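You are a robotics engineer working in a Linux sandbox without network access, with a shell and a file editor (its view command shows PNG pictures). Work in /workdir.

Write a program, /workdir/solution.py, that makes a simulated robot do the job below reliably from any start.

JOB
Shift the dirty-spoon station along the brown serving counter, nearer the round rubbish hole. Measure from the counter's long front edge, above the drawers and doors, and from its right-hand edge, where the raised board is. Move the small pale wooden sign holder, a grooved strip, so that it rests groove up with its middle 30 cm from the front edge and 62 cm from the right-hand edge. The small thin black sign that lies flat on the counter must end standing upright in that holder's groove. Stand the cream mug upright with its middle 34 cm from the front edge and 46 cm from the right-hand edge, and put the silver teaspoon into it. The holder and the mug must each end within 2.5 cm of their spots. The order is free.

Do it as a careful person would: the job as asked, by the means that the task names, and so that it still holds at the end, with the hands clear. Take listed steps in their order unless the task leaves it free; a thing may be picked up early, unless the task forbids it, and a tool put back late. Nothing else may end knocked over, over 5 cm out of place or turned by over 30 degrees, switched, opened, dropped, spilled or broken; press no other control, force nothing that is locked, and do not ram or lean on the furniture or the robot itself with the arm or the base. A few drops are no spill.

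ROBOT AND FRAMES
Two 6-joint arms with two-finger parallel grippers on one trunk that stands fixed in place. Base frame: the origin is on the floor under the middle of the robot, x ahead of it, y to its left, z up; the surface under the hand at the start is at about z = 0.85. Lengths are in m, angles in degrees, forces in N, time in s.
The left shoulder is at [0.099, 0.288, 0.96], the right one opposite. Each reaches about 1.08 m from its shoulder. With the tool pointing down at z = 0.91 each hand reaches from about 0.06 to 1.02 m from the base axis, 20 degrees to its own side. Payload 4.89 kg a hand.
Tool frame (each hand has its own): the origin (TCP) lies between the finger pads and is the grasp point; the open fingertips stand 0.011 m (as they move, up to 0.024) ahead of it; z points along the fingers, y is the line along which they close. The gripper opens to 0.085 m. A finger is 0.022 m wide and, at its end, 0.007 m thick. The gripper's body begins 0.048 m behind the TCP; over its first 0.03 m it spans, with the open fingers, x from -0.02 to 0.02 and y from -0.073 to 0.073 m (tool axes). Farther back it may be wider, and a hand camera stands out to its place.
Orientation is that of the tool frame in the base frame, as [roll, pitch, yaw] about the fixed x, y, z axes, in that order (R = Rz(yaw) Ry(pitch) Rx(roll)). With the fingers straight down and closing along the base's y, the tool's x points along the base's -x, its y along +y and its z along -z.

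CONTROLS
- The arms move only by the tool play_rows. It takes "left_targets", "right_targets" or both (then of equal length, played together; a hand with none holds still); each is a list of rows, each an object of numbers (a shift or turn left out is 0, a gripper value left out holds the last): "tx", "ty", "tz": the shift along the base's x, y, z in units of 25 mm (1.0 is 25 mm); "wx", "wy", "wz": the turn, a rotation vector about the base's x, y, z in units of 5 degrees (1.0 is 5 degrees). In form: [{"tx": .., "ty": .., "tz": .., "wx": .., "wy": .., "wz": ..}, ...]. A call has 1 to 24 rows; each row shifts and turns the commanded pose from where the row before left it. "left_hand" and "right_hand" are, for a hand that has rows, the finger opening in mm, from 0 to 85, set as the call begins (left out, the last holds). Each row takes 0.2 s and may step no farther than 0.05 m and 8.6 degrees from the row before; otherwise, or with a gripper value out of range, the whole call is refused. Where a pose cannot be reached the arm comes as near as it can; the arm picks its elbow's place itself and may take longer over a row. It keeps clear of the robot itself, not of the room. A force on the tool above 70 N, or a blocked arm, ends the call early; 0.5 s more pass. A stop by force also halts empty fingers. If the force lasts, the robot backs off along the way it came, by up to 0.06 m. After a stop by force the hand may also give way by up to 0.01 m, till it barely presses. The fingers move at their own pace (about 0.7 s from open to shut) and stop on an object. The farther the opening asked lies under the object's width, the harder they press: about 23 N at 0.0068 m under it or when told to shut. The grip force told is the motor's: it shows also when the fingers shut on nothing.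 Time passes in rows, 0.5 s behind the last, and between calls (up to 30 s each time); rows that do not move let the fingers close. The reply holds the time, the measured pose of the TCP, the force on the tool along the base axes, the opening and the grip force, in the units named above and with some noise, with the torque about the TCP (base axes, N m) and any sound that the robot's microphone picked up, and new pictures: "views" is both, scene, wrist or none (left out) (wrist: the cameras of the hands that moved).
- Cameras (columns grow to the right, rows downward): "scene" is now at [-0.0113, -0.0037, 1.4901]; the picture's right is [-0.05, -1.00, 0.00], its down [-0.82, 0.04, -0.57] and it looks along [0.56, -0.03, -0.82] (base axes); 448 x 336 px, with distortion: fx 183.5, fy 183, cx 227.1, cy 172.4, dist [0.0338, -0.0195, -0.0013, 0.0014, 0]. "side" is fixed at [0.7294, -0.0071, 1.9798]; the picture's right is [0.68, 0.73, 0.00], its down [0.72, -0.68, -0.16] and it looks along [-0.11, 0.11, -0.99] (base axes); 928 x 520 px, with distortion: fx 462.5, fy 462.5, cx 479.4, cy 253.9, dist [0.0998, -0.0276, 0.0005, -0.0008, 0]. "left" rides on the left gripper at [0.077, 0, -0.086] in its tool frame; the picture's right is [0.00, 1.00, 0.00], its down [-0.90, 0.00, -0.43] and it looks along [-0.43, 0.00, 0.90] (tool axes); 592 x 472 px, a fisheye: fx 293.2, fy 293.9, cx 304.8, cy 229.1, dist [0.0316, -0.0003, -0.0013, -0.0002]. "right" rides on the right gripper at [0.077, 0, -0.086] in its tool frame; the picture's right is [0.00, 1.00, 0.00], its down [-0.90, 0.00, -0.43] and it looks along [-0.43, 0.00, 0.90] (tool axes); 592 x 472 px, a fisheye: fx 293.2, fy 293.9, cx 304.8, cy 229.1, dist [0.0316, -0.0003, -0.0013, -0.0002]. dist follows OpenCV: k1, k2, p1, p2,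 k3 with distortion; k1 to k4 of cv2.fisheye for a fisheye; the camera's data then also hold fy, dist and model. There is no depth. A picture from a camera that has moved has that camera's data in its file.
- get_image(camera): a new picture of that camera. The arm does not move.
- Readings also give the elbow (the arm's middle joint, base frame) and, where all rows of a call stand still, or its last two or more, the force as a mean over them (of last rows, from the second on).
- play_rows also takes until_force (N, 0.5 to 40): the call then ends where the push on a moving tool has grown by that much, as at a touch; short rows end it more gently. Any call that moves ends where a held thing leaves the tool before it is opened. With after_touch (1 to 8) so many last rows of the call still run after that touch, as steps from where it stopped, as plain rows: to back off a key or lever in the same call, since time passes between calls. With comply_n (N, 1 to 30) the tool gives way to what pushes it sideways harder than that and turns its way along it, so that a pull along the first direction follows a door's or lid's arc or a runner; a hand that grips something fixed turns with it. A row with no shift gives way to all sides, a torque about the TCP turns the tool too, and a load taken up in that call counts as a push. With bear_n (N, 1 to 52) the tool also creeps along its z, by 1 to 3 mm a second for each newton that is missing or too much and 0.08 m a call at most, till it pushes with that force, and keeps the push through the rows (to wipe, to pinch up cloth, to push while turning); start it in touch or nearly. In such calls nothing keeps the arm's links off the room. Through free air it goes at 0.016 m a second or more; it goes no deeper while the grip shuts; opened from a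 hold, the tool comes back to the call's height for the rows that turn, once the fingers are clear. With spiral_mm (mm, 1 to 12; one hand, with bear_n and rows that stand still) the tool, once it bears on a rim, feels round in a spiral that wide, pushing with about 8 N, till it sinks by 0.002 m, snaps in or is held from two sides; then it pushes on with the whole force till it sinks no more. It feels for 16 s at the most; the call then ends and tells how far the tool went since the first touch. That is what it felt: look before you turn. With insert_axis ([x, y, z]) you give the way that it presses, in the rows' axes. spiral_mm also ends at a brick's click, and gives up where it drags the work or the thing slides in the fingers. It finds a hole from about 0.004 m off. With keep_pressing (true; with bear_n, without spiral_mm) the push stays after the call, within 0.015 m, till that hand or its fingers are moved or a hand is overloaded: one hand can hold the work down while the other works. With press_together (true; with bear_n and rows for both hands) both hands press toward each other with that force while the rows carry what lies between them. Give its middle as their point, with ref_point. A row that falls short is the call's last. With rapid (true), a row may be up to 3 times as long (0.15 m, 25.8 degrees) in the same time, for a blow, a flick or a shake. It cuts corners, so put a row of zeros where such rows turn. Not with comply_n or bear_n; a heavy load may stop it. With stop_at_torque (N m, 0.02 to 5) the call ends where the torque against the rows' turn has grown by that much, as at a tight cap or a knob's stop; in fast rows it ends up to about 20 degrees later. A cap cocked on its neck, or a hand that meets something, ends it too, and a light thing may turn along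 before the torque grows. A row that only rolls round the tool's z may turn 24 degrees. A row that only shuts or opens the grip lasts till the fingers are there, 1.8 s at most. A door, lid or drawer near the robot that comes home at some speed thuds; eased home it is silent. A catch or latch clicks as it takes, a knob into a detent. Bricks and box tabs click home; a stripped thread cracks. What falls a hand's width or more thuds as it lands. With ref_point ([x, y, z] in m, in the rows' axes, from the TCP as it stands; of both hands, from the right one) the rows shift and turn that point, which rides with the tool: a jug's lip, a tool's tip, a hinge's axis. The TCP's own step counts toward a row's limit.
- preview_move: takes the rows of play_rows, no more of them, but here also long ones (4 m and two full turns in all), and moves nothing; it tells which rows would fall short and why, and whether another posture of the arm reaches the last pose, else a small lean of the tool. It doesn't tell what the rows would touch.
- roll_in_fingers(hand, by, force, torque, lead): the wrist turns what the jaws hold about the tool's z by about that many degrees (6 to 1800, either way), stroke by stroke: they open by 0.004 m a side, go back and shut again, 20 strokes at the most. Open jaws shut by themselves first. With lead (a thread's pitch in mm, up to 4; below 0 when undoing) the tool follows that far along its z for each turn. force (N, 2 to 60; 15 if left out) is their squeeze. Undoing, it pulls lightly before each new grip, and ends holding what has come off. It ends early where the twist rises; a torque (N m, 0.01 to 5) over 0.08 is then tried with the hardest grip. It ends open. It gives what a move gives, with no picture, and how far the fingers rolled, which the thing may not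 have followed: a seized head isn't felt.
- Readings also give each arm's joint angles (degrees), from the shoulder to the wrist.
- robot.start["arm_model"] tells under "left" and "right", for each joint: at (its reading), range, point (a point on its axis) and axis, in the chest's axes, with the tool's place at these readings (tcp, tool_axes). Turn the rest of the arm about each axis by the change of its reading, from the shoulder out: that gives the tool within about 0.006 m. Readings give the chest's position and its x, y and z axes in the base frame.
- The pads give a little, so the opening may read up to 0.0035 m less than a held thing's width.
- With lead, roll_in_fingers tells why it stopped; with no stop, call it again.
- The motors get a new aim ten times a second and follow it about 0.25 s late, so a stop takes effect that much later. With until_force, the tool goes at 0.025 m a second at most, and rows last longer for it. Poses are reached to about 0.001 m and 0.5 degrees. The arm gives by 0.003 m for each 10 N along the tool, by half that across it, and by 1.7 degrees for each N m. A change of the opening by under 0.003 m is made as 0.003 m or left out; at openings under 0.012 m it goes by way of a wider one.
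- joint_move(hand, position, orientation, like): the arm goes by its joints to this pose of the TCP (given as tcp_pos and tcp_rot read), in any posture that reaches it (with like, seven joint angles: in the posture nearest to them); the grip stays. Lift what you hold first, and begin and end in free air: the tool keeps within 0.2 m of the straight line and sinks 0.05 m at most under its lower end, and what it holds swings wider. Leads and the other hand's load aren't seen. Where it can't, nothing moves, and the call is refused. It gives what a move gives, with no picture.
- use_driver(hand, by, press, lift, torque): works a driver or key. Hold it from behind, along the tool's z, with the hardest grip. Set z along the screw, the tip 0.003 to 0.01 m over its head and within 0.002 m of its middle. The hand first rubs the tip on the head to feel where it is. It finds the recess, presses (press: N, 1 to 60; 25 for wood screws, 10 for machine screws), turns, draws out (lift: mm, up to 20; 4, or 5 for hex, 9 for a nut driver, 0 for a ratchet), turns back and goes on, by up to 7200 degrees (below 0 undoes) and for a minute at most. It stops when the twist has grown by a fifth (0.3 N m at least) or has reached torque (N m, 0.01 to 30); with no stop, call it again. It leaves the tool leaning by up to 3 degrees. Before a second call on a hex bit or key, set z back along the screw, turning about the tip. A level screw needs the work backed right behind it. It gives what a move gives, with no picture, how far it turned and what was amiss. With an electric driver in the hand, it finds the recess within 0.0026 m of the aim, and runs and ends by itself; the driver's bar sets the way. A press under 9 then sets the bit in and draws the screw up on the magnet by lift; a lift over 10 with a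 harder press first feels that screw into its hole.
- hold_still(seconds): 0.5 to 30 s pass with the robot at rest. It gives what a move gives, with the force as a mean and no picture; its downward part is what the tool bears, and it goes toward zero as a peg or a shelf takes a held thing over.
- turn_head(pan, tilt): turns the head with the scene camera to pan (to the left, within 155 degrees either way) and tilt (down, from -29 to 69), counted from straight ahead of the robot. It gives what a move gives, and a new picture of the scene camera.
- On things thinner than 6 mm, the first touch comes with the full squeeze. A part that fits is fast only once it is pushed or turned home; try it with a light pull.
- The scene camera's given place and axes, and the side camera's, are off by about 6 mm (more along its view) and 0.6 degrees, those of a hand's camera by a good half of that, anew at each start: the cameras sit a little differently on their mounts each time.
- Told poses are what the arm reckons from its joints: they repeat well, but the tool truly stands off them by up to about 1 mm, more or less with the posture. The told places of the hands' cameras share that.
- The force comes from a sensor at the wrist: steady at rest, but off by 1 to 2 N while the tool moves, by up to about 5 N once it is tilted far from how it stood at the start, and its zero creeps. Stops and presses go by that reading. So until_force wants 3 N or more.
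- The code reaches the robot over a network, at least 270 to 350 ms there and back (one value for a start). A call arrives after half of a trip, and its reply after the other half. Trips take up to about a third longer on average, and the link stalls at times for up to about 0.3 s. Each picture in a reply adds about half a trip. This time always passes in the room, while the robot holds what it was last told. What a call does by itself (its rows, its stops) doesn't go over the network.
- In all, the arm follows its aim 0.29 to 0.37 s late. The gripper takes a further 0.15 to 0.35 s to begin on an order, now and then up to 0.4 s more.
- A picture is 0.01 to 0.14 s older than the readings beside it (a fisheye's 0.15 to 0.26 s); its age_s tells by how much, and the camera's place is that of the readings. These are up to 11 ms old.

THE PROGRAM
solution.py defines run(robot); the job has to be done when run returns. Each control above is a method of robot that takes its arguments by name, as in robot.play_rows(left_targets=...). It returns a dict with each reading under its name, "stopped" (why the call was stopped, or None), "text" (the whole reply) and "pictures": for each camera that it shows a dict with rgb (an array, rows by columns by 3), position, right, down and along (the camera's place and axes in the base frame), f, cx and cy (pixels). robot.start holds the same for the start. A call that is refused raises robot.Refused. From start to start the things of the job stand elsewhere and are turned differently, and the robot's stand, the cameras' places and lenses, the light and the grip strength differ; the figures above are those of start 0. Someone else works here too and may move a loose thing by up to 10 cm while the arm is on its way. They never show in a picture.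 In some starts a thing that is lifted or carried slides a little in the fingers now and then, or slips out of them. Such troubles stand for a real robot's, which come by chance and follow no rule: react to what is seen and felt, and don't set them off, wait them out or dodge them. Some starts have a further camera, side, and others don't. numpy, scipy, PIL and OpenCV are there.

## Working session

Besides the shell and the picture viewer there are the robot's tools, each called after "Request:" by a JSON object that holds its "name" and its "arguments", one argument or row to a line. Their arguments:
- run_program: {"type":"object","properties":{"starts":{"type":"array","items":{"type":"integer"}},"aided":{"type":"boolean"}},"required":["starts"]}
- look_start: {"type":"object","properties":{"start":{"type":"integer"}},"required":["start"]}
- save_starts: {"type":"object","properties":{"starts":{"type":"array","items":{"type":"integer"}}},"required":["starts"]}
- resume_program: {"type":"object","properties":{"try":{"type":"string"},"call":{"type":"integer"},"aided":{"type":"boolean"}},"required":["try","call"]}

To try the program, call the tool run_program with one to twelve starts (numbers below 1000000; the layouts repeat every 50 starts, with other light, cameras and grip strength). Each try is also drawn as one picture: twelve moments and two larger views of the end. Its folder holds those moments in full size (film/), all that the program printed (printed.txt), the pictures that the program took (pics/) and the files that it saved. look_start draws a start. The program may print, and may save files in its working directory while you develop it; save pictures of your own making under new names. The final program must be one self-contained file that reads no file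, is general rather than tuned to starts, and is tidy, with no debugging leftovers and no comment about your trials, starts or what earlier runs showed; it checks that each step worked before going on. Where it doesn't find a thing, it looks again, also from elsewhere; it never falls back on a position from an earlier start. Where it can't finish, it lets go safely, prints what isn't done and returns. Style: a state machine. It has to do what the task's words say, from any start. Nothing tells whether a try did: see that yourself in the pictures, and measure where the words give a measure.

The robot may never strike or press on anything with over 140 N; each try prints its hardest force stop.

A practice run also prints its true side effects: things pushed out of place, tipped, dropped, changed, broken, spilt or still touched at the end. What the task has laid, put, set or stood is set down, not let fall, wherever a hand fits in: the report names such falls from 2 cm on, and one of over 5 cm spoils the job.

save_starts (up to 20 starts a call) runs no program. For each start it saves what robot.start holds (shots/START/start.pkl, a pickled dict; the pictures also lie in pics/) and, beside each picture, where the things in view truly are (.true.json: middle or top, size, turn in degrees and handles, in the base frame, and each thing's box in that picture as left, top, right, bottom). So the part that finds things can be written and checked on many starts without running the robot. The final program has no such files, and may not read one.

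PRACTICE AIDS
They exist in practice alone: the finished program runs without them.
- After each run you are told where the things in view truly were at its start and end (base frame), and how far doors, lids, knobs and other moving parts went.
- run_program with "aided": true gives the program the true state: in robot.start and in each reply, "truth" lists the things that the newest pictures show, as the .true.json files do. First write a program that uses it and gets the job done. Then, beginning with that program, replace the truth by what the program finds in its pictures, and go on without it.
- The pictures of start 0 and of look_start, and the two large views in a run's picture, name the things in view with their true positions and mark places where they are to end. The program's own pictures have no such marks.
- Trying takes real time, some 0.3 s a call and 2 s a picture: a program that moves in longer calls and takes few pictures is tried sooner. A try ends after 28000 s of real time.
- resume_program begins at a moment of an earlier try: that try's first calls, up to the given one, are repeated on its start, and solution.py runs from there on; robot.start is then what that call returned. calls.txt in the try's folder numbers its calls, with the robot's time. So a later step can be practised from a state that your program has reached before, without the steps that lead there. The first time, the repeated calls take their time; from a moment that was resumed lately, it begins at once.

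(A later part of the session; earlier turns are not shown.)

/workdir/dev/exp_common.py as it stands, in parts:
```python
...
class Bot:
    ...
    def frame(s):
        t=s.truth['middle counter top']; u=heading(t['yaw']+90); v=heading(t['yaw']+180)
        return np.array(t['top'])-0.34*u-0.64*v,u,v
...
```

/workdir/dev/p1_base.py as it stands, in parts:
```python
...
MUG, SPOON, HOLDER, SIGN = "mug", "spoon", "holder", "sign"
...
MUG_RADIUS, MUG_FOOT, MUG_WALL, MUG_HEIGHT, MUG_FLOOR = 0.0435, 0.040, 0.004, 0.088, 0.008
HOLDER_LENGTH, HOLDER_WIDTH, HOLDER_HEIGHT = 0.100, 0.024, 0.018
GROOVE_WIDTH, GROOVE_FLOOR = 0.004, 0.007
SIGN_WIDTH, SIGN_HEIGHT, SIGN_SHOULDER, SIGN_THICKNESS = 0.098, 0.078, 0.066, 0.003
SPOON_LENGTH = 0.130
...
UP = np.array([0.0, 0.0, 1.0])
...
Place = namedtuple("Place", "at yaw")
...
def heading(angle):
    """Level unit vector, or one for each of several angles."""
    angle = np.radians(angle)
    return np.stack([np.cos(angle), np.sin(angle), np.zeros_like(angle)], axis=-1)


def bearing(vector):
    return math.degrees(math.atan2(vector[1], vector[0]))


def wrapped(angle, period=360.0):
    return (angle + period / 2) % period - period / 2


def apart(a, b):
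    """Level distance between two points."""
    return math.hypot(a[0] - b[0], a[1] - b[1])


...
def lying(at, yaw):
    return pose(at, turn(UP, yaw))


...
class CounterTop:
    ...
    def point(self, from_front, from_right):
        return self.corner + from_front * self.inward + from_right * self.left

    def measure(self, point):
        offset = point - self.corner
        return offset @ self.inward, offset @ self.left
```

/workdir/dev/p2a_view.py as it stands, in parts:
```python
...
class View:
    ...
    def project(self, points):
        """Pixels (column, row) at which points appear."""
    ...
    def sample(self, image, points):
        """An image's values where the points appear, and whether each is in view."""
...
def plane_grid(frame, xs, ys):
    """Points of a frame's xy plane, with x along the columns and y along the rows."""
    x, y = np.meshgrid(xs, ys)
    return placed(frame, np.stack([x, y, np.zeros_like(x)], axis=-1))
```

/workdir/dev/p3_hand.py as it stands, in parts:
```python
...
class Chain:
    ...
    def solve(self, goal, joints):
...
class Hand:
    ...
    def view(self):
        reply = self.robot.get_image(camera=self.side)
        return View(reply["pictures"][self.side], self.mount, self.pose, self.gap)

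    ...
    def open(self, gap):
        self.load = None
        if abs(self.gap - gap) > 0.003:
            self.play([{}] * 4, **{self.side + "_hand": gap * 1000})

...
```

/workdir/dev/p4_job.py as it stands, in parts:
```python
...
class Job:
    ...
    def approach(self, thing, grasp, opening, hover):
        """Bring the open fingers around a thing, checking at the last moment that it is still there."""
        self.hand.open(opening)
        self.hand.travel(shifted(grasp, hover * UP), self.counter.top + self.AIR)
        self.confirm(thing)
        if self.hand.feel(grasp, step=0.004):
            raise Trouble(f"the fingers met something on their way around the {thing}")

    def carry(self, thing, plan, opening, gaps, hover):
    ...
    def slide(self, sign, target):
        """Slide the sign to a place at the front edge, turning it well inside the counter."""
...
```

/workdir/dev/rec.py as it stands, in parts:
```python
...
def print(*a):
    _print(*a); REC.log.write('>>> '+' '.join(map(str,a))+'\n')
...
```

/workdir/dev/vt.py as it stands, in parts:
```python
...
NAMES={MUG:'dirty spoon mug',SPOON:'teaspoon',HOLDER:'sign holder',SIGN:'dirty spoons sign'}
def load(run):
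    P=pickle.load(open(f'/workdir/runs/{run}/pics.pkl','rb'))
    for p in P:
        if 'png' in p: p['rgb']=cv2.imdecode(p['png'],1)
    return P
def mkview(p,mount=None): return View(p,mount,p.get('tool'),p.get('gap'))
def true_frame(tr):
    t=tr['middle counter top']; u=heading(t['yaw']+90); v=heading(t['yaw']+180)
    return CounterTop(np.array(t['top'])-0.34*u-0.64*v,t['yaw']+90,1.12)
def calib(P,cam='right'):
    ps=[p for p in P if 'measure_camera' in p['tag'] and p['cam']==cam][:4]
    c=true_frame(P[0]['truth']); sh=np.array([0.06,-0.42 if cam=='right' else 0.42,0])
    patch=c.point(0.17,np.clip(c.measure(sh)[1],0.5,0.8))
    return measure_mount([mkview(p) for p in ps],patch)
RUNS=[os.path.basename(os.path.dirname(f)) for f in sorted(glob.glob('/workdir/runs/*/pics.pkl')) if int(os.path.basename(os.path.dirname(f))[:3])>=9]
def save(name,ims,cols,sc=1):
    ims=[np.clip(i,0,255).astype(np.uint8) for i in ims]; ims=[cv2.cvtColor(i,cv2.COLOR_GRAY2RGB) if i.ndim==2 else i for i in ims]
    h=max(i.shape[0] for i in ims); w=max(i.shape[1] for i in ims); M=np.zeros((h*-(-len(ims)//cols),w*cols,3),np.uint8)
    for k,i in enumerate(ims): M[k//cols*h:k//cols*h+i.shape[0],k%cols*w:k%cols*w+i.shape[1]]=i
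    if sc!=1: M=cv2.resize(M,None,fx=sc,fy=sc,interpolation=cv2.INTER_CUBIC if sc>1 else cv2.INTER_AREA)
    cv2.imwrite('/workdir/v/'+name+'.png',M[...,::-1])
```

View /workdir/v/c.png

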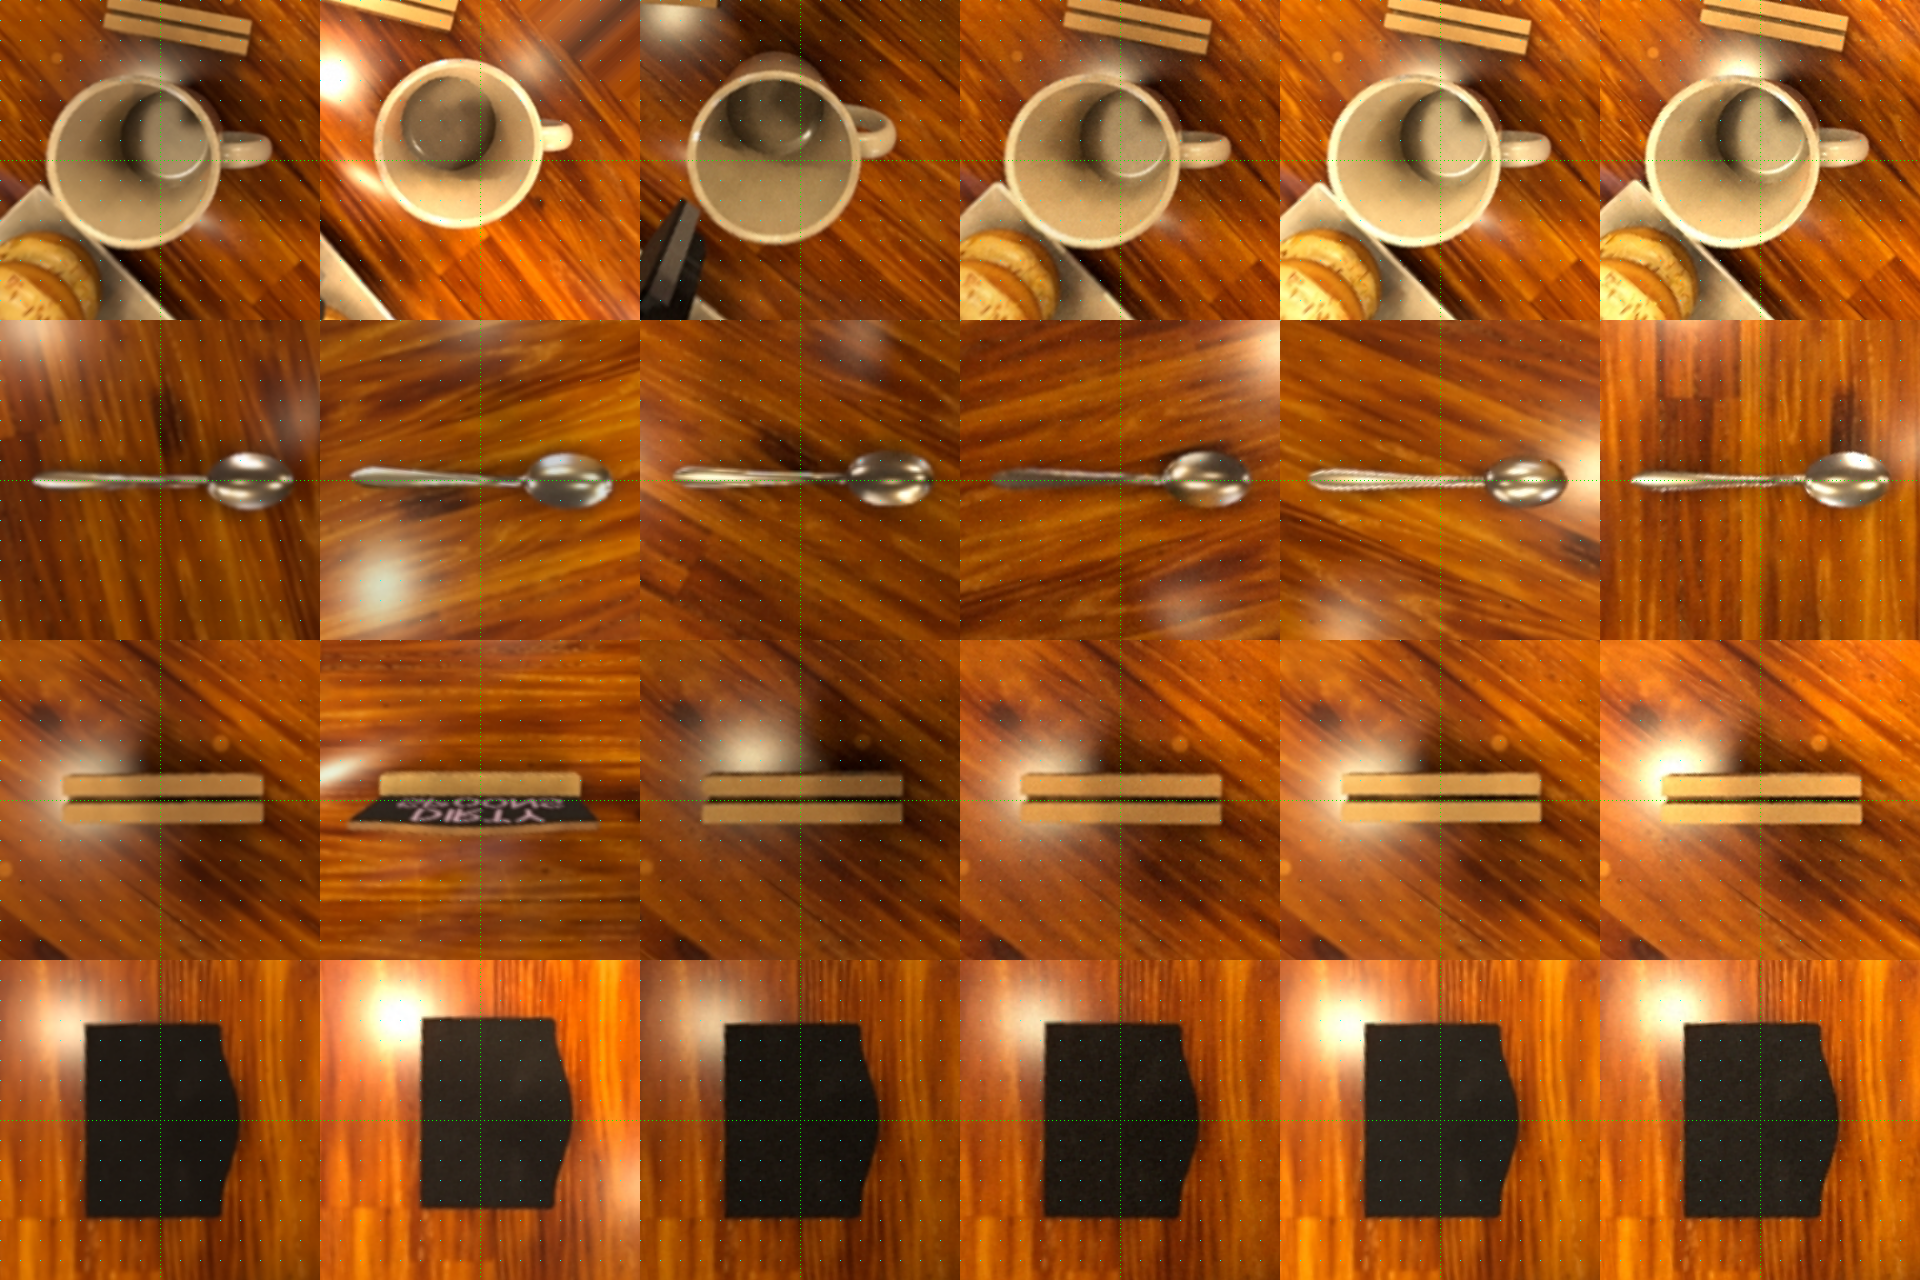

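```bash
cd /workdir/dev; cat > t3.py <<'E'
from vt import *
ims=[]
for r in ['009_start2','010_start20','010_start28','010_start53','011_start55','011_start61']:
    P=load(r)
    p=[p for p in P if p['tag'].startswith('check_spoon')][-1]; ims.append(p['rgb'][20:300,160:440])
    p=[p for p in P if p['tag'].startswith('check_mug')][-1]; ims.append(p['rgb'][20:300,160:440])
    p=[p for p in P if p['tag'].startswith('check_sign')][-1]; ims.append(p['rgb'][20:300,160:440])
ims=[ims[3*j+i] for i in range(3) for j in range(6)]
save('c',ims,6)
P=load('011_start61'); save('e',[P[i]['rgb'] for i in (12,13,22,23,24,25,29,30,35,36,37,38)],4,0.75)
E
python3 t3.py
```

```text
(no output)
```

View /workdir/v/c.png

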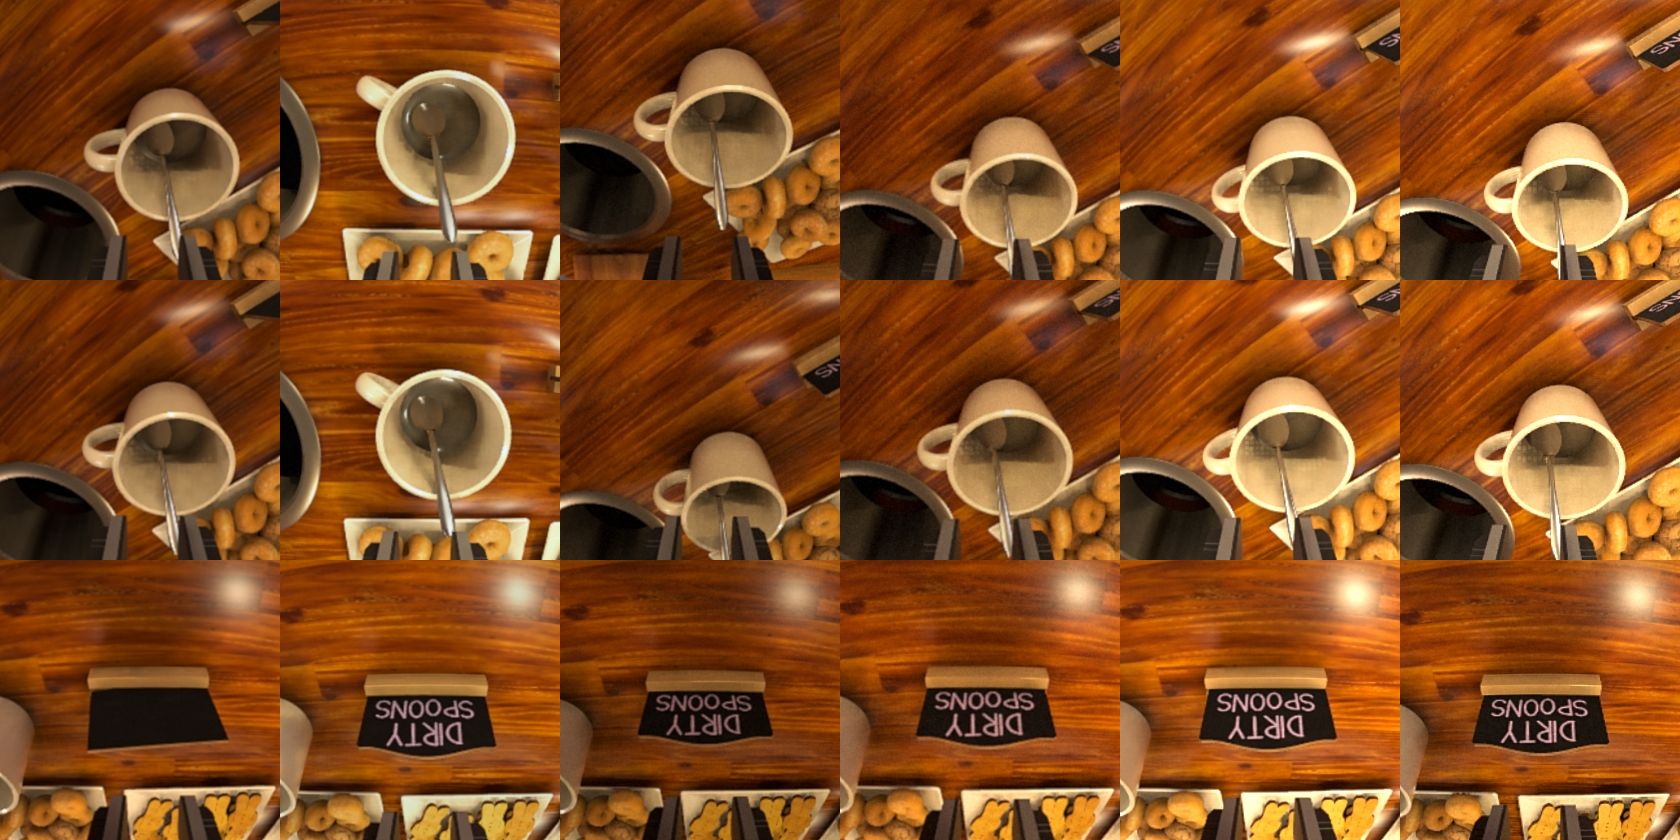

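View /workdir/v/e.png

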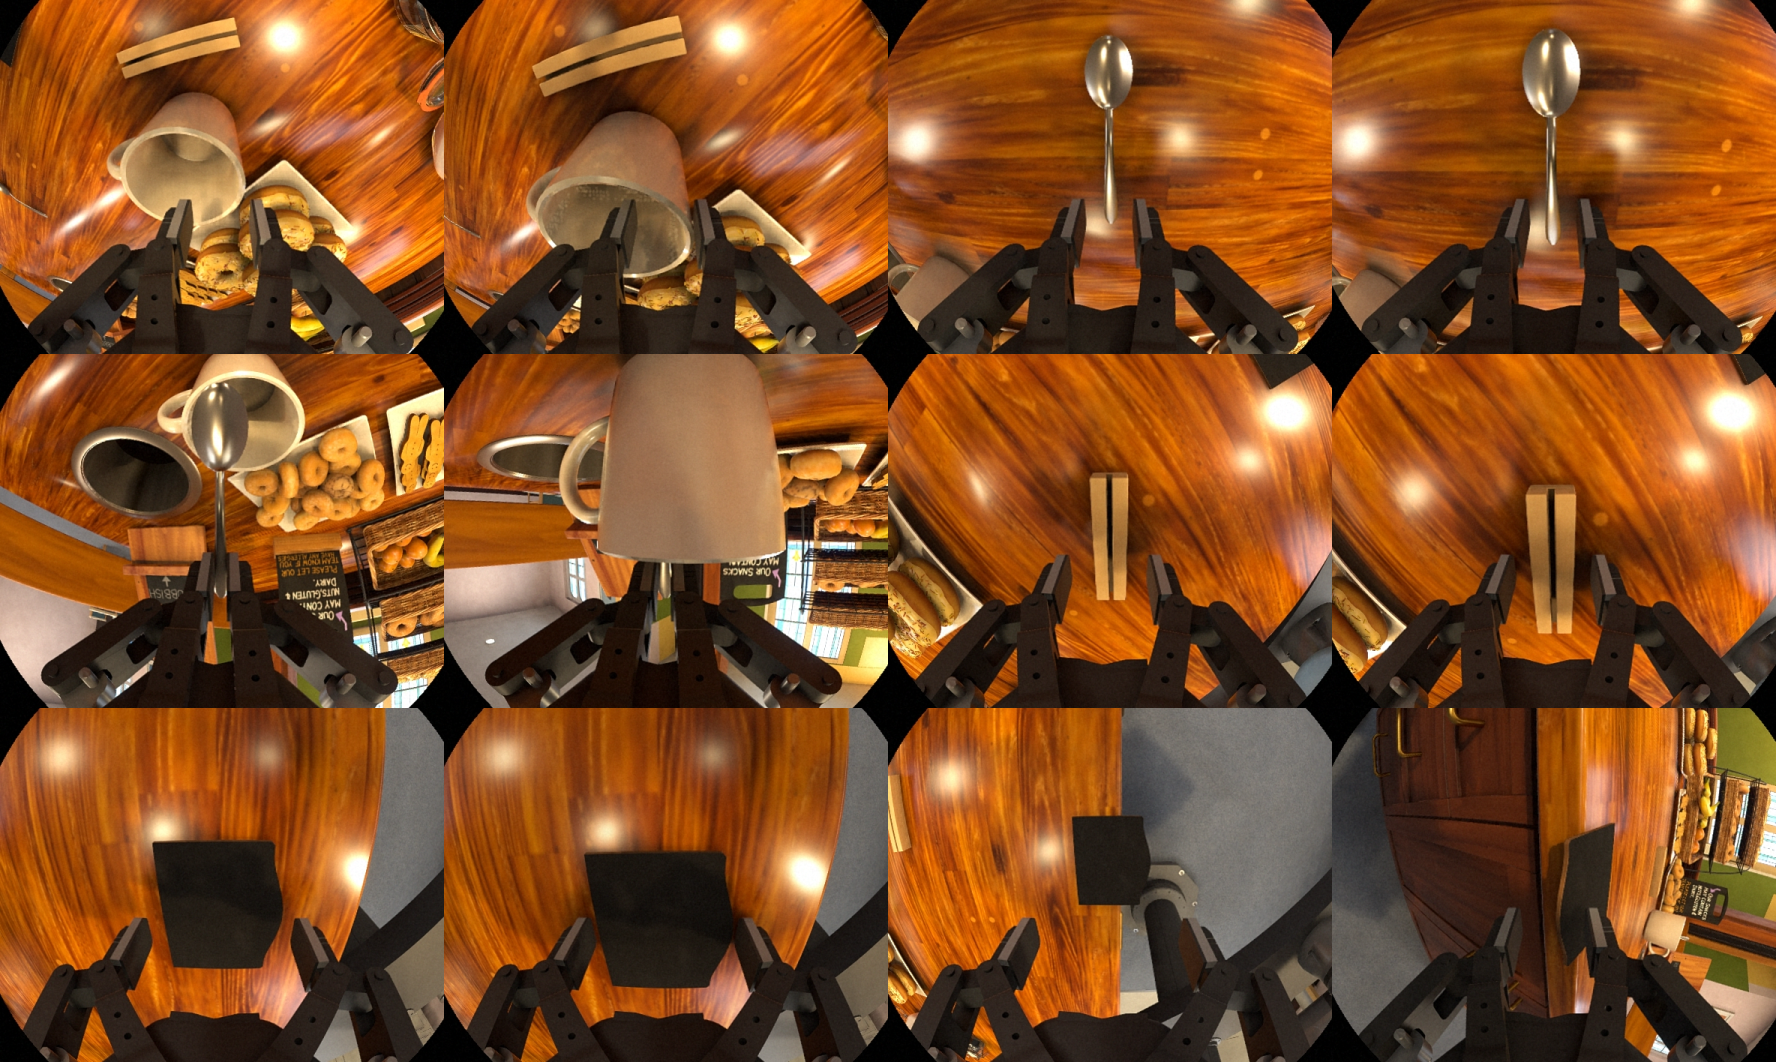

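```bash
cd /workdir/dev; cat > p2c_things.py <<'E'


# -------------------------------------------------------------------- things

def lightness(rgb):
    """High on pale things, for the wood has hardly any blue."""
    return np.log(rgb[..., 2] + 25.0)


def greyness(rgb):
    return np.log((rgb[..., 2] + 25.0) / (rgb[..., 0] + 25.0))


def darkness(rgb):
    return -np.log(rgb[..., 0] + 25.0)


def edge(corners, spacing=0.006):
    """Points along a polyline, with the normals to its right."""
    corners = np.array(corners, float)
    reach = np.r_[0.0, np.cumsum(np.linalg.norm(np.diff(corners, axis=0), axis=1))]
    stops = np.linspace(0.0, reach[-1], max(2, round(reach[-1] / spacing) + 1))
    line = np.column_stack([np.interp(stops, reach, column) for column in corners.T])
    along = np.diff(line, axis=0)
    return np.column_stack([line[:-1] + along / 2, along[:, ::-1] * [1, -1] / np.linalg.norm(along, axis=1)[:, None]])


def oval(middle, length, width):
    return heading(np.linspace(0.0, 360.0, 73))[:, :2] * [length / 2, width / 2] + [middle, 0.0]


def outlines():
    """Edges of the things as seen from above, each run so that the thing's cue is high on its left."""
    rim = [oval(0.0, 2 * MUG_RADIUS, 2 * MUG_RADIUS), oval(0.0, *[2 * (MUG_RADIUS - MUG_WALL)] * 2)[::-1]]
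    x, outer, inner = HOLDER_LENGTH / 2, HOLDER_WIDTH / 2, GROOVE_WIDTH / 2
    cheek = np.array([(-x, inner), (x, inner), (x, outer), (-x, outer), (-x, inner)])
    cheeks = [side * cheek[i:i + 2] for side in (1, -1) for i in range(4)]
    flank = np.array([(-0.060, 0.0036), (-0.052, 0.0045), (-0.020, 0.0030), (0.0, 0.0023), (0.020, 0.0022)])
    spoon = [flank * [1, -1], flank[::-1], oval(0.044, 0.042, 0.027), [(-0.064, 0.002), (-0.064, -0.002)]]
    y = np.linspace(-SIGN_WIDTH / 2, SIGN_WIDTH / 2, 25)
    crest = np.column_stack([SIGN_SHOULDER + (SIGN_HEIGHT - SIGN_SHOULDER) * np.cos(np.pi * y / SIGN_WIDTH) ** 2, y])
    sign = [crest, [crest[-1], (0.0, y[-1])], [(0.0, y[-1]), (0.0, y[0])], [(0.0, y[0]), crest[0]]]
    sign = [np.subtract(part, (SIGN_HEIGHT / 2, 0.0)) for part in sign]
    return {thing: np.vstack([edge(part) for part in parts])
            for thing, parts in ((MUG, rim), (HOLDER, cheeks), (SPOON, spoon), (SIGN, sign))}


OUTLINES = outlines()
# The cue that sets a thing off from the wood, its outline's height, the turn after
# which that outline repeats, and the least match that counts as the thing.
Look = namedtuple("Look", "cue height period match")
LOOKS = {MUG: Look(lightness, MUG_HEIGHT, 1.0, 0.5), HOLDER: Look(lightness, HOLDER_HEIGHT, 180.0, 0.5),
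         SPOON: Look(greyness, 0.006, 360.0, 0.5), SIGN: Look(darkness, SIGN_THICKNESS, 360.0, 0.5)}


def spread(outline, frame):
    """An outline's points and normals, laid in a frame's xy plane."""
    axes = frame[:3, :2].T
    return frame[:3, 3] + outline[:, :2] @ axes, outline[:, 2:] @ axes


def slopes(view, cue, points, normals, across, offsets):
    """How surely the cue falls outward along each normal, how steeply, and whether that is in view."""
    step = max(0.0006, 0.9 * np.median(np.linalg.norm(points - view.position, axis=1)) / view.focus[0])
    line = points[:, None] + offsets[:, None] * normals[:, None]
    (inner, seen), (outer, also), (left, _), (right, _) = (
        view.sample(cue, line + step * way[:, None]) for way in (-normals, normals, across, -across))
    fall = inner - outer
    return fall / np.sqrt(fall ** 2 + (left - right) ** 2 + 0.12 ** 2), fall, np.all(seen & also, axis=1)


def match(view, cue, outline, frame):
    """How well an outline fits a picture, from 0 to 1; the hidden parts count for little."""
    points, normals = spread(outline, frame)
    sure, _, seen = slopes(view, cue, points, normals, np.cross(frame[:3, 2], normals), np.array([-0.0005, 0.0, 0.0005]))
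    return np.sum(sure.max(axis=1)[seen]) / max(seen.sum(), 0.7 * len(seen))


def snapped(view, cue, outline, place):
    """A place shifted and turned until the outline lies on the picture's edges."""
    for reach in (0.003, 0.002, 0.0015):
        points, normals = spread(outline, lying(*place))
        offsets = np.linspace(-reach, reach, 25)
        sure, fall, seen = slopes(view, cue, points, normals, np.cross(UP, normals), offsets)
        strength = np.maximum(fall / np.maximum(fall.max(axis=1, keepdims=True), 1e-6) - 0.6, 0.0) + 1e-9
        gaps = strength @ offsets / strength.sum(axis=1)
        weights = seen * np.maximum(sure.max(axis=1), 0.0) ** 4
        design = np.column_stack([normals[:, :2], np.cross(points - place.at, normals)[:, 2] / 0.05])
        change = np.zeros(3)
        for scale in (0.003, 0.001, 0.0005):
            trust = weights / (1.0 + ((gaps - design @ change) / scale) ** 2)
            change = np.linalg.solve(design.T * trust @ design + 0.05 * np.eye(3), design.T * trust @ gaps)
        place = Place(place.at + [*change[:2], 0.0], place.yaw + math.degrees(change[2] / 0.05))
    return place


def candidates(view, cue, outline, centre, radius, period):
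    """The few places around a centre at which most of an outline meets edges that run its way."""
    cell = 0.0015
    inner, border = round(radius / cell), round(0.07 / cell)
    span = np.arange(-inner - border, inner + border + 1) * cell
    image, visible = view.sample(cue, plane_grid(lying(centre, 0.0), span, span))
    down, across = np.gradient(-2.0 * cv2.GaussianBlur(image, (0, 0), 0.7))
    weight = visible / np.sqrt(down ** 2 + across ** 2 + np.float32(0.1 ** 2))
    falls = [np.float32((x * across + y * down) * weight) for x, y, _ in heading(np.arange(0.0, 360.0, 10.0))]
    size = 2 * inner + 1
    best, best_yaw = np.zeros((size, size), np.float32), np.zeros((size, size))
    for yaw in np.arange(0.0, period, 3.0):
        points, normals = spread(outline, lying(np.zeros(3), yaw))
        score = np.zeros_like(best)
        for (column, row), normal in zip(np.rint(points[:, :2] / cell).astype(int) + border, normals):
            score += falls[round(bearing(normal) / 10.0) % 36][row:row + size, column:column + size]
        best_yaw[score > best] = yaw
        best = np.maximum(best, score)
    best[np.hypot(*(np.indices(best.shape) - inner)) > inner] = 0.0
    for _ in range(5):
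        column, row = cv2.minMaxLoc(best)[3]
        yield Place(centre + cell * np.array([column - inner, row - inner, 0]), best_yaw[row, column])
        cv2.circle(best, (column, row), 4, 0.0, -1)


def best_match(thing, view, centre, radius):
    look, outline = LOOKS[thing], OUTLINES[thing]
    cue = cv2.GaussianBlur(look.cue(view.rgb), (0, 0), 0.6)
    places = list(candidates(view, cue, outline, centre + look.height * UP, radius, look.period))
    if thing == SIGN:
        places += [Place(at, yaw + 180.0) for at, yaw in places]
    places = [snapped(view, cue, outline, place) for place in places]
    scores = [match(view, cue, outline, lying(*place)) for place in places]
    at, yaw = places[np.argmax(scores)]
    return max(scores), Place(at - look.height * UP, yaw)


def find(thing, view, centre, radius):
    """The place of a thing that rests on the counter within a radius of a point on it, or None."""
    score, place = best_match(thing, view, centre, radius)
    if score < LOOKS[thing].match:
        return None
    return Place(place.at, handle_bearing(view, place.at)) if thing == MUG else place
E
sed -i 's/0.098, 0.078, 0.066, 0.003/0.098, 0.078, 0.0685, 0.003/' p1_base.py
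cat >> vt.py <<'E'
def faceup(p,v,at):
    g=np.linspace(-0.025,0.025,40); x,ok=v.sample(v.rgb,plane_grid(lying(at,0),g,g))
    if ok.mean()<0.3: return False
    b=x[ok][:,2]; return np.percentile(b,92)>np.percentile(b,30)+45
def tplace(p,thing,v=None):
    """true resting place or None"""
    t=p['truth'].get(NAMES[thing])
    if t is None or t.get('yaw') is None: return None
    at=np.array([*t['centre'][:2],0.85]); yaw=t['yaw']+{MUG:-90,SIGN:-90}.get(thing,0)
    z={MUG:.894,SPOON:.855,HOLDER:.859,SIGN:.851}[thing]
    if abs(t['centre'][2]-z)>0.0025: return None
    if thing==MUG: at=at-0.0135*heading(yaw)
    if thing==SIGN and v is not None and faceup(p,v,at): yaw+=180
    return Place(at,yaw)
_C={}
def views(run):
    P=load(run); cal={}
    for cam in('left','right'):
        try: cal[cam]=calib(P,cam)
        except Exception as e: pass
    for i,p in enumerate(P):
        if p['cam'] in cal and p['tag']!='start': yield i,p,mkview(p,cal[p['cam']][0]),cal[p['cam']][1]
E
cat > t4.py <<'E'
from vt import *
import collections
from multiprocessing import Pool
cv2.setNumThreads(1)
WANT={MUG:('check_mug.locate','check_spoon.look','put_spoon$','survey.look','move_mug.carry.approach.confirm'),SPOON:('take_spoon.locate','survey.look','take_spoon.approach.confirm'),HOLDER:('check_holder.locate','stand_sign.sight','survey.look','move_holder.carry.approach.confirm'),SIGN:('slide_sign.locate','slide_sign$','survey.look','slide_sign.slide.approach.confirm')}
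def job(r):
    out=[]; cnt=collections.Counter()
    for i,p,v,top in views(r):
        for thing in sys.argv[1].split(','):
            tag=next((w for w in WANT[thing] if (p['tag']+'$').startswith(w)),None)
            if not tag: continue
            cnt[thing,tag]+=1
            if cnt[thing,tag]>5: continue
            pl=tplace(p,thing,v)
            if pl is None or NAMES[thing] not in p['fresh']: continue
            if thing==HOLDER and p['truth'][NAMES[SIGN]]['centre'][2]>0.87 and 'sight' not in tag: continue
            if apart(v.position,pl.at)>0.3: continue
            c=pl.at+[0.03,-0.02,0]; c[2]=top
            t=time.time(); s,f=best_match(thing,v,c,0.13); t=time.time()-t
            e=(f.at-pl.at)@lying(pl.at,pl.yaw)[:3,:2]*1000
            out.append((thing,tag,r,i,s,e[0],e[1],wrapped(f.yaw-pl.yaw,LOOKS[thing].period),t,apart(v.position,pl.at)))
    return out
if __name__=='__main__':
    R=sum(Pool(2).map(job,[r for r in RUNS if len(sys.argv)<3 or r>=sys.argv[2]]),[])
    G=collections.defaultdict(list)
    for x in R: G[x[:2]].append(x)
    for k,L in sorted(G.items()):
        A=np.array([x[4:] for x in L]); good=(np.hypot(A[:,1],A[:,2])<5)&(abs(A[:,3])<5); B=A[good]
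        print(k,len(L),'score min/med %.2f %.2f'%(B[:,0].min(),np.median(B[:,0])),'err mean',B[:,1:4].mean(0).round(1),'sd',B[:,1:4].std(0).round(1),'t %.2f'%A[:,4].mean())
        for x,g in zip(L,good):
            if not g or x[4]<LOOKS[k[0]].match+0.05: print('    ',x[2],x[3],np.round(x[4:],2))
E
python3 t4.py mug,spoon,holder,sign
```

```text
('holder', 'check_holder.locate') 19 score min/med 0.73 0.93 err mean [ 0.5 -0.6 -0. ] sd [0.5 0.5 0.3] t 0.06
     010_start53 24 [ 0.74 24.34 -0.43  0.17  0.06  0.04]
     011_start61 28 [ 0.84  7.27 -0.3  -0.52  0.06  0.04]
('holder', 'move_holder.carry.approach.confirm') 9 score min/med 0.93 0.98 err mean [ 1.9 -0.  -0.1] sd [1.9 0.2 0.2] t 0.06
('holder', 'stand_sign.sight') 20 score min/med 0.94 0.98 err mean [-1.1 -0.3  0.1] sd [0.8 0.4 0.2] t 0.06Traceback (most recent call last):
  File "/workdir/dev/t4.py", line 29, in <module>
    print(k,len(L),'score min/med %.2f %.2f'%(B[:,0].min(),np.median(B[:,0])),'err mean',B[:,1:4].mean(0).round(1),'sd',B[:,1:4].std(0).round(1),'t %.2f'%A[:,4].mean())
                                              ~~~~~~~~~~^^
    return umr_minimum(a, axis, None, out, keepdims, initial, where)
ValueError: zero-size array to reduction operation minimum which has no identity
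```

```bash
cd /workdir/dev; python3 - <<'E'
s=open('p2c_things.py').read()
s=s.replace("falls = [np.float32((x * across + y * down) * weight) for x, y, _ in heading(np.arange(0.0, 360.0, 10.0))]","falls = [np.float32(np.maximum((x * across + y * down) * weight, 0.0) ** 2)\n             for x, y, _ in heading(np.arange(0.0, 360.0, 10.0))]")
s=s.replace("return fall / np.sqrt(fall ** 2 + (left - right) ** 2 + 0.12 ** 2), fall,","return np.maximum(fall, 0.0) ** 2 / (fall ** 2 + (left - right) ** 2 + 0.1 ** 2), fall,")
s=s.replace("np.maximum(sure.max(axis=1), 0.0) ** 4","sure.max(axis=1) ** 2")
open('p2c_things.py','w').write(s)
s=open('t4.py').read()
s=s.replace("B=A[good]","B=A[good] if good.any() else A")
open('t4.py','w').write(s)
E
python3 t4.py mug,spoon,holder,sign
```

```text
('holder', 'check_holder.locate') 19 score min/med 0.78 0.93 err mean [ 0.5 -0.6 -0.1] sd [0.5 0.4 0.3] t 0.06
('holder', 'move_holder.carry.approach.confirm') 9 score min/med 0.92 0.97 err mean [ 1.6 -0.  -0.1] sd [1.8 0.2 0.2] t 0.06
('holder', 'stand_sign.sight') 20 score min/med 0.93 0.97 err mean [-1.1 -0.3  0.1] sd [0.8 0.4 0.2] t 0.06
('holder', 'survey.look') 8 score min/med 0.59 0.59 err mean [ 0.5 -1.7  0.2] sd [0. 0. 0.] t 0.06
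     009_start2 8 [ 0.59 13.9   0.81 -0.96  0.05  0.3 ]
     010_start0 8 [ 0.56 13.1  -0.2  -0.42  0.06  0.3 ]
     010_start28 8 [ 5.000e-01  3.098e+01  3.000e-02 -6.700e-01  6.000e-02  3.000e-01]
     010_start55 8 [ 0.6  27.35  0.14 -1.05  0.06  0.3 ]
     010_start61 8 [ 5.300e-01 -9.660e+00 -9.898e+01  3.351e+01  6.000e-02  3.000e-01]
     011_start55 8 [ 0.55 31.95 -0.33 -1.19  0.06  0.3 ]
     011_start61 8 [4.700e-01 1.517e+02 1.335e+01 3.491e+01 5.000e-02 3.000e-01]
('mug', 'check_mug.locate') 40 score min/med 0.60 0.85 err mean [-0.6 -0.2 -0. ] sd [0.5 0.5 0.1] t 0.02
('mug', 'check_spoon.look') 37 score min/med 0.82 0.86 err mean [-0.8 -0.3 -0. ] sd [0.5 0.5 0.1] t 0.02
('mug', 'move_mug.carry.approach.confirm') 15 score min/med 0.82 0.85 err mean [-0.3 -0.3 -0. ] sd [0.6 0.6 0.1] t 0.02
     010_start28 12 [ 8.200e-01 -2.753e+01 -2.520e+00 -5.000e-02  2.000e-02  1.600e-01]
     011_start55 12 [ 8.400e-01 -2.849e+01  1.000e-01  0.000e+00  2.000e-02  1.500e-01]
('mug', 'put_spoon$') 8 score min/med 0.68 0.80 err mean [-0.9 -0.3 -0.1] sd [0.3 0.4 0.1] t 0.02
('sign', 'slide_sign$') 36 score min/med 0.89 0.95 err mean [ 0.3  0.1 -0. ] sd [0.6 0.3 0.3] t 0.08
('sign', 'slide_sign.locate') 21 score min/med 0.95 0.96 err mean [ 0.1 -0.   0.1] sd [0.6 0.5 0.3] t 0.08
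('sign', 'slide_sign.slide.approach.confirm') 2 score min/med 0.97 0.97 err mean [ 0.2  0.4 -0.2] sd [0.1 0.2 0.1] t 0.08
('sign', 'survey.look') 9 score min/med 0.96 0.97 err mean [0.5 0.1 0. ] sd [0.4 0.3 0.2] t 0.08
('spoon', 'survey.look') 15 score min/med 0.58 0.88 err mean [-0.2 -0.4  0.1] sd [1.2 1.  1.7] t 0.06
('spoon', 'take_spoon.approach.confirm') 10 score min/med 0.85 0.90 err mean [ 0.4  0.  -0.1] sd [0.8 0.7 0.4] t 0.06
('spoon', 'take_spoon.locate') 15 score min/med 0.75 0.94 err mean [-0.3 -0.   0.1] sd [0.9 0.7 0.8] t 0.06
     010_start55 22 [ 0.83 -5.66  0.84  1.4   0.06  0.05]
```

```bash
cd /workdir/dev; cat > t5.py <<'E'
from vt import *
import collections
from multiprocessing import Pool
cv2.setNumThreads(1)
def job(r):
    out=[]; done=[]
    for i,p,v,top in views(r):
        if not any(w in p['tag'] for w in('look_at','sight','measure_camera','put_spoon')): continue
        if any(np.abs(v.pose-d).max()<0.01 for d in done): continue
        done.append(v.pose); c=true_frame(p['truth'])
        u,w=c.measure(v.position); centre=c.point(0.22,w); centre[2]=top
        for thing in LOOKS:
            look,outline=LOOKS[thing],OUTLINES[thing]; cue=cv2.GaussianBlur(look.cue(v.rgb),(0,0),0.6)
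            t=p['truth'][NAMES[thing]]['centre']
            for pl in candidates(v,cue,outline,centre+look.height*UP,0.28,look.period):
                if apart(pl.at,t)<0.09: continue
                pl=snapped(v,cue,outline,pl); s=match(v,cue,outline,lying(*pl))
                out.append((thing,round(s,2),r,i,np.round(c.measure(pl.at),2).tolist(),round(apart(pl.at,v.position),2)))
    return out
if __name__=='__main__':
    R=sum(Pool(2).map(job,[r for r in RUNS if len(sys.argv)<2 or r>=sys.argv[1]]),[])
    for thing in LOOKS:
        L=sorted([x for x in R if x[0]==thing],key=lambda x:-x[1]); seen=[]
        print(thing,len(L))
        for x in L:
            if any(math.dist(x[4],s)<0.06 for s in seen): continue
            seen.append(x[4]); print('   ',*x[1:])
            if len(seen)>5: break
E
time python3 t5.py
```

```text
mug 793
    0.49 010_start0 6 [0.33, 0.76] 0.31
    0.47 010_start61 31 [0.38, 0.55] 0.24
    0.45 010_start61 36 [0.38, 0.9] 0.37
    0.44 010_start0 17 [0.41, 0.81] 0.32
    0.44 010_start0 6 [0.33, 0.7] 0.33
    0.43 010_start61 4 [0.17, 0.74] 0.09
holder 659
    0.8 010_start20 4 [0.43, 0.44] 0.32
    0.68 010_start20 30 [0.5, 0.45] 0.26
    0.67 010_start61 37 [0.22, 0.92] 0.2
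    0.65 011_start61 20 [0.34, 0.71] 0.25
    0.63 010_start55 28 [0.41, 0.7] 0.29
    0.61 010_start61 53 [0.46, 0.87] 0.49
spoon 654
    0.73 010_start20 118 [0.27, 0.6] 0.1
    0.67 010_start61 27 [0.46, 0.9] 0.23
    0.67 010_start61 36 [0.1, 0.94] 0.22
    0.66 010_start61 53 [-0.0, 0.88] 0.15
    0.63 010_start28 52 [0.47, 0.38] 0.27
    0.61 010_start53 42 [0.45, 0.77] 0.23
sign 762
    0.61 010_start53 9 [-0.04, 0.67] 0.11
    0.56 010_start61 10 [0.32, 0.25] 0.31
    0.53 010_start20 13 [0.49, 0.76] 0.33
    0.53 010_start20 21 [0.36, 0.3] 0.17
    0.53 010_start28 18 [0.4, 0.54] 0.17
    0.5 009_start2 20 [0.48, 0.55] 0.25
real	1m25.342s
user	2m31.267s
sys	0m5.935s
```

```bash
cd /workdir/dev; cat > t6.py <<'E'
from vt import *
def draw(v,thing,pl,col=(0,255,0),size=150,sc=2):
    im=cv2.resize(v.rgb.astype(np.uint8),None,fx=sc,fy=sc,interpolation=cv2.INTER_CUBIC); at=pl.at.copy(); at[2]=0.85+LOOKS[thing].height
    px=v.project(spread(OUTLINES[thing],lying(at,pl.yaw))[0])
    for x,y in (px+0.5)*sc-0.5: cv2.circle(im,(int(round(x)),int(round(y))),1,col,-1)
    c=np.clip(px.mean(0)*sc,size,np.array(im.shape[1::-1])-size).astype(int)
    return im[c[1]-size:c[1]+size,c[0]-size:c[0]+size]
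if __name__=='__main__':
    ims=[]
    for thing,r,i,uv in [('holder','010_start20',4,(.43,.44)),('holder','010_start20',30,(.5,.45)),('holder','010_start61',37,(.22,.92)),('holder','011_start61',20,(.34,.71)),('holder','010_start55',28,(.41,.7)),('spoon','010_start20',118,(.27,.6)),('spoon','010_start61',27,(.46,.9)),('spoon','010_start61',36,(.1,.94)),('spoon','010_start61',53,(0,.88)),('spoon','010_start28',52,(.47,.38))]:
        _,p,v,top=next(x for x in views(r) if x[0]==i); s,pl=best_match(thing,v,true_frame(p['truth']).point(*uv),0.015); ims.append(draw(v,thing,pl))
    save('c',ims,5)
E
python3 t6.py
```

```text
(no output)
```

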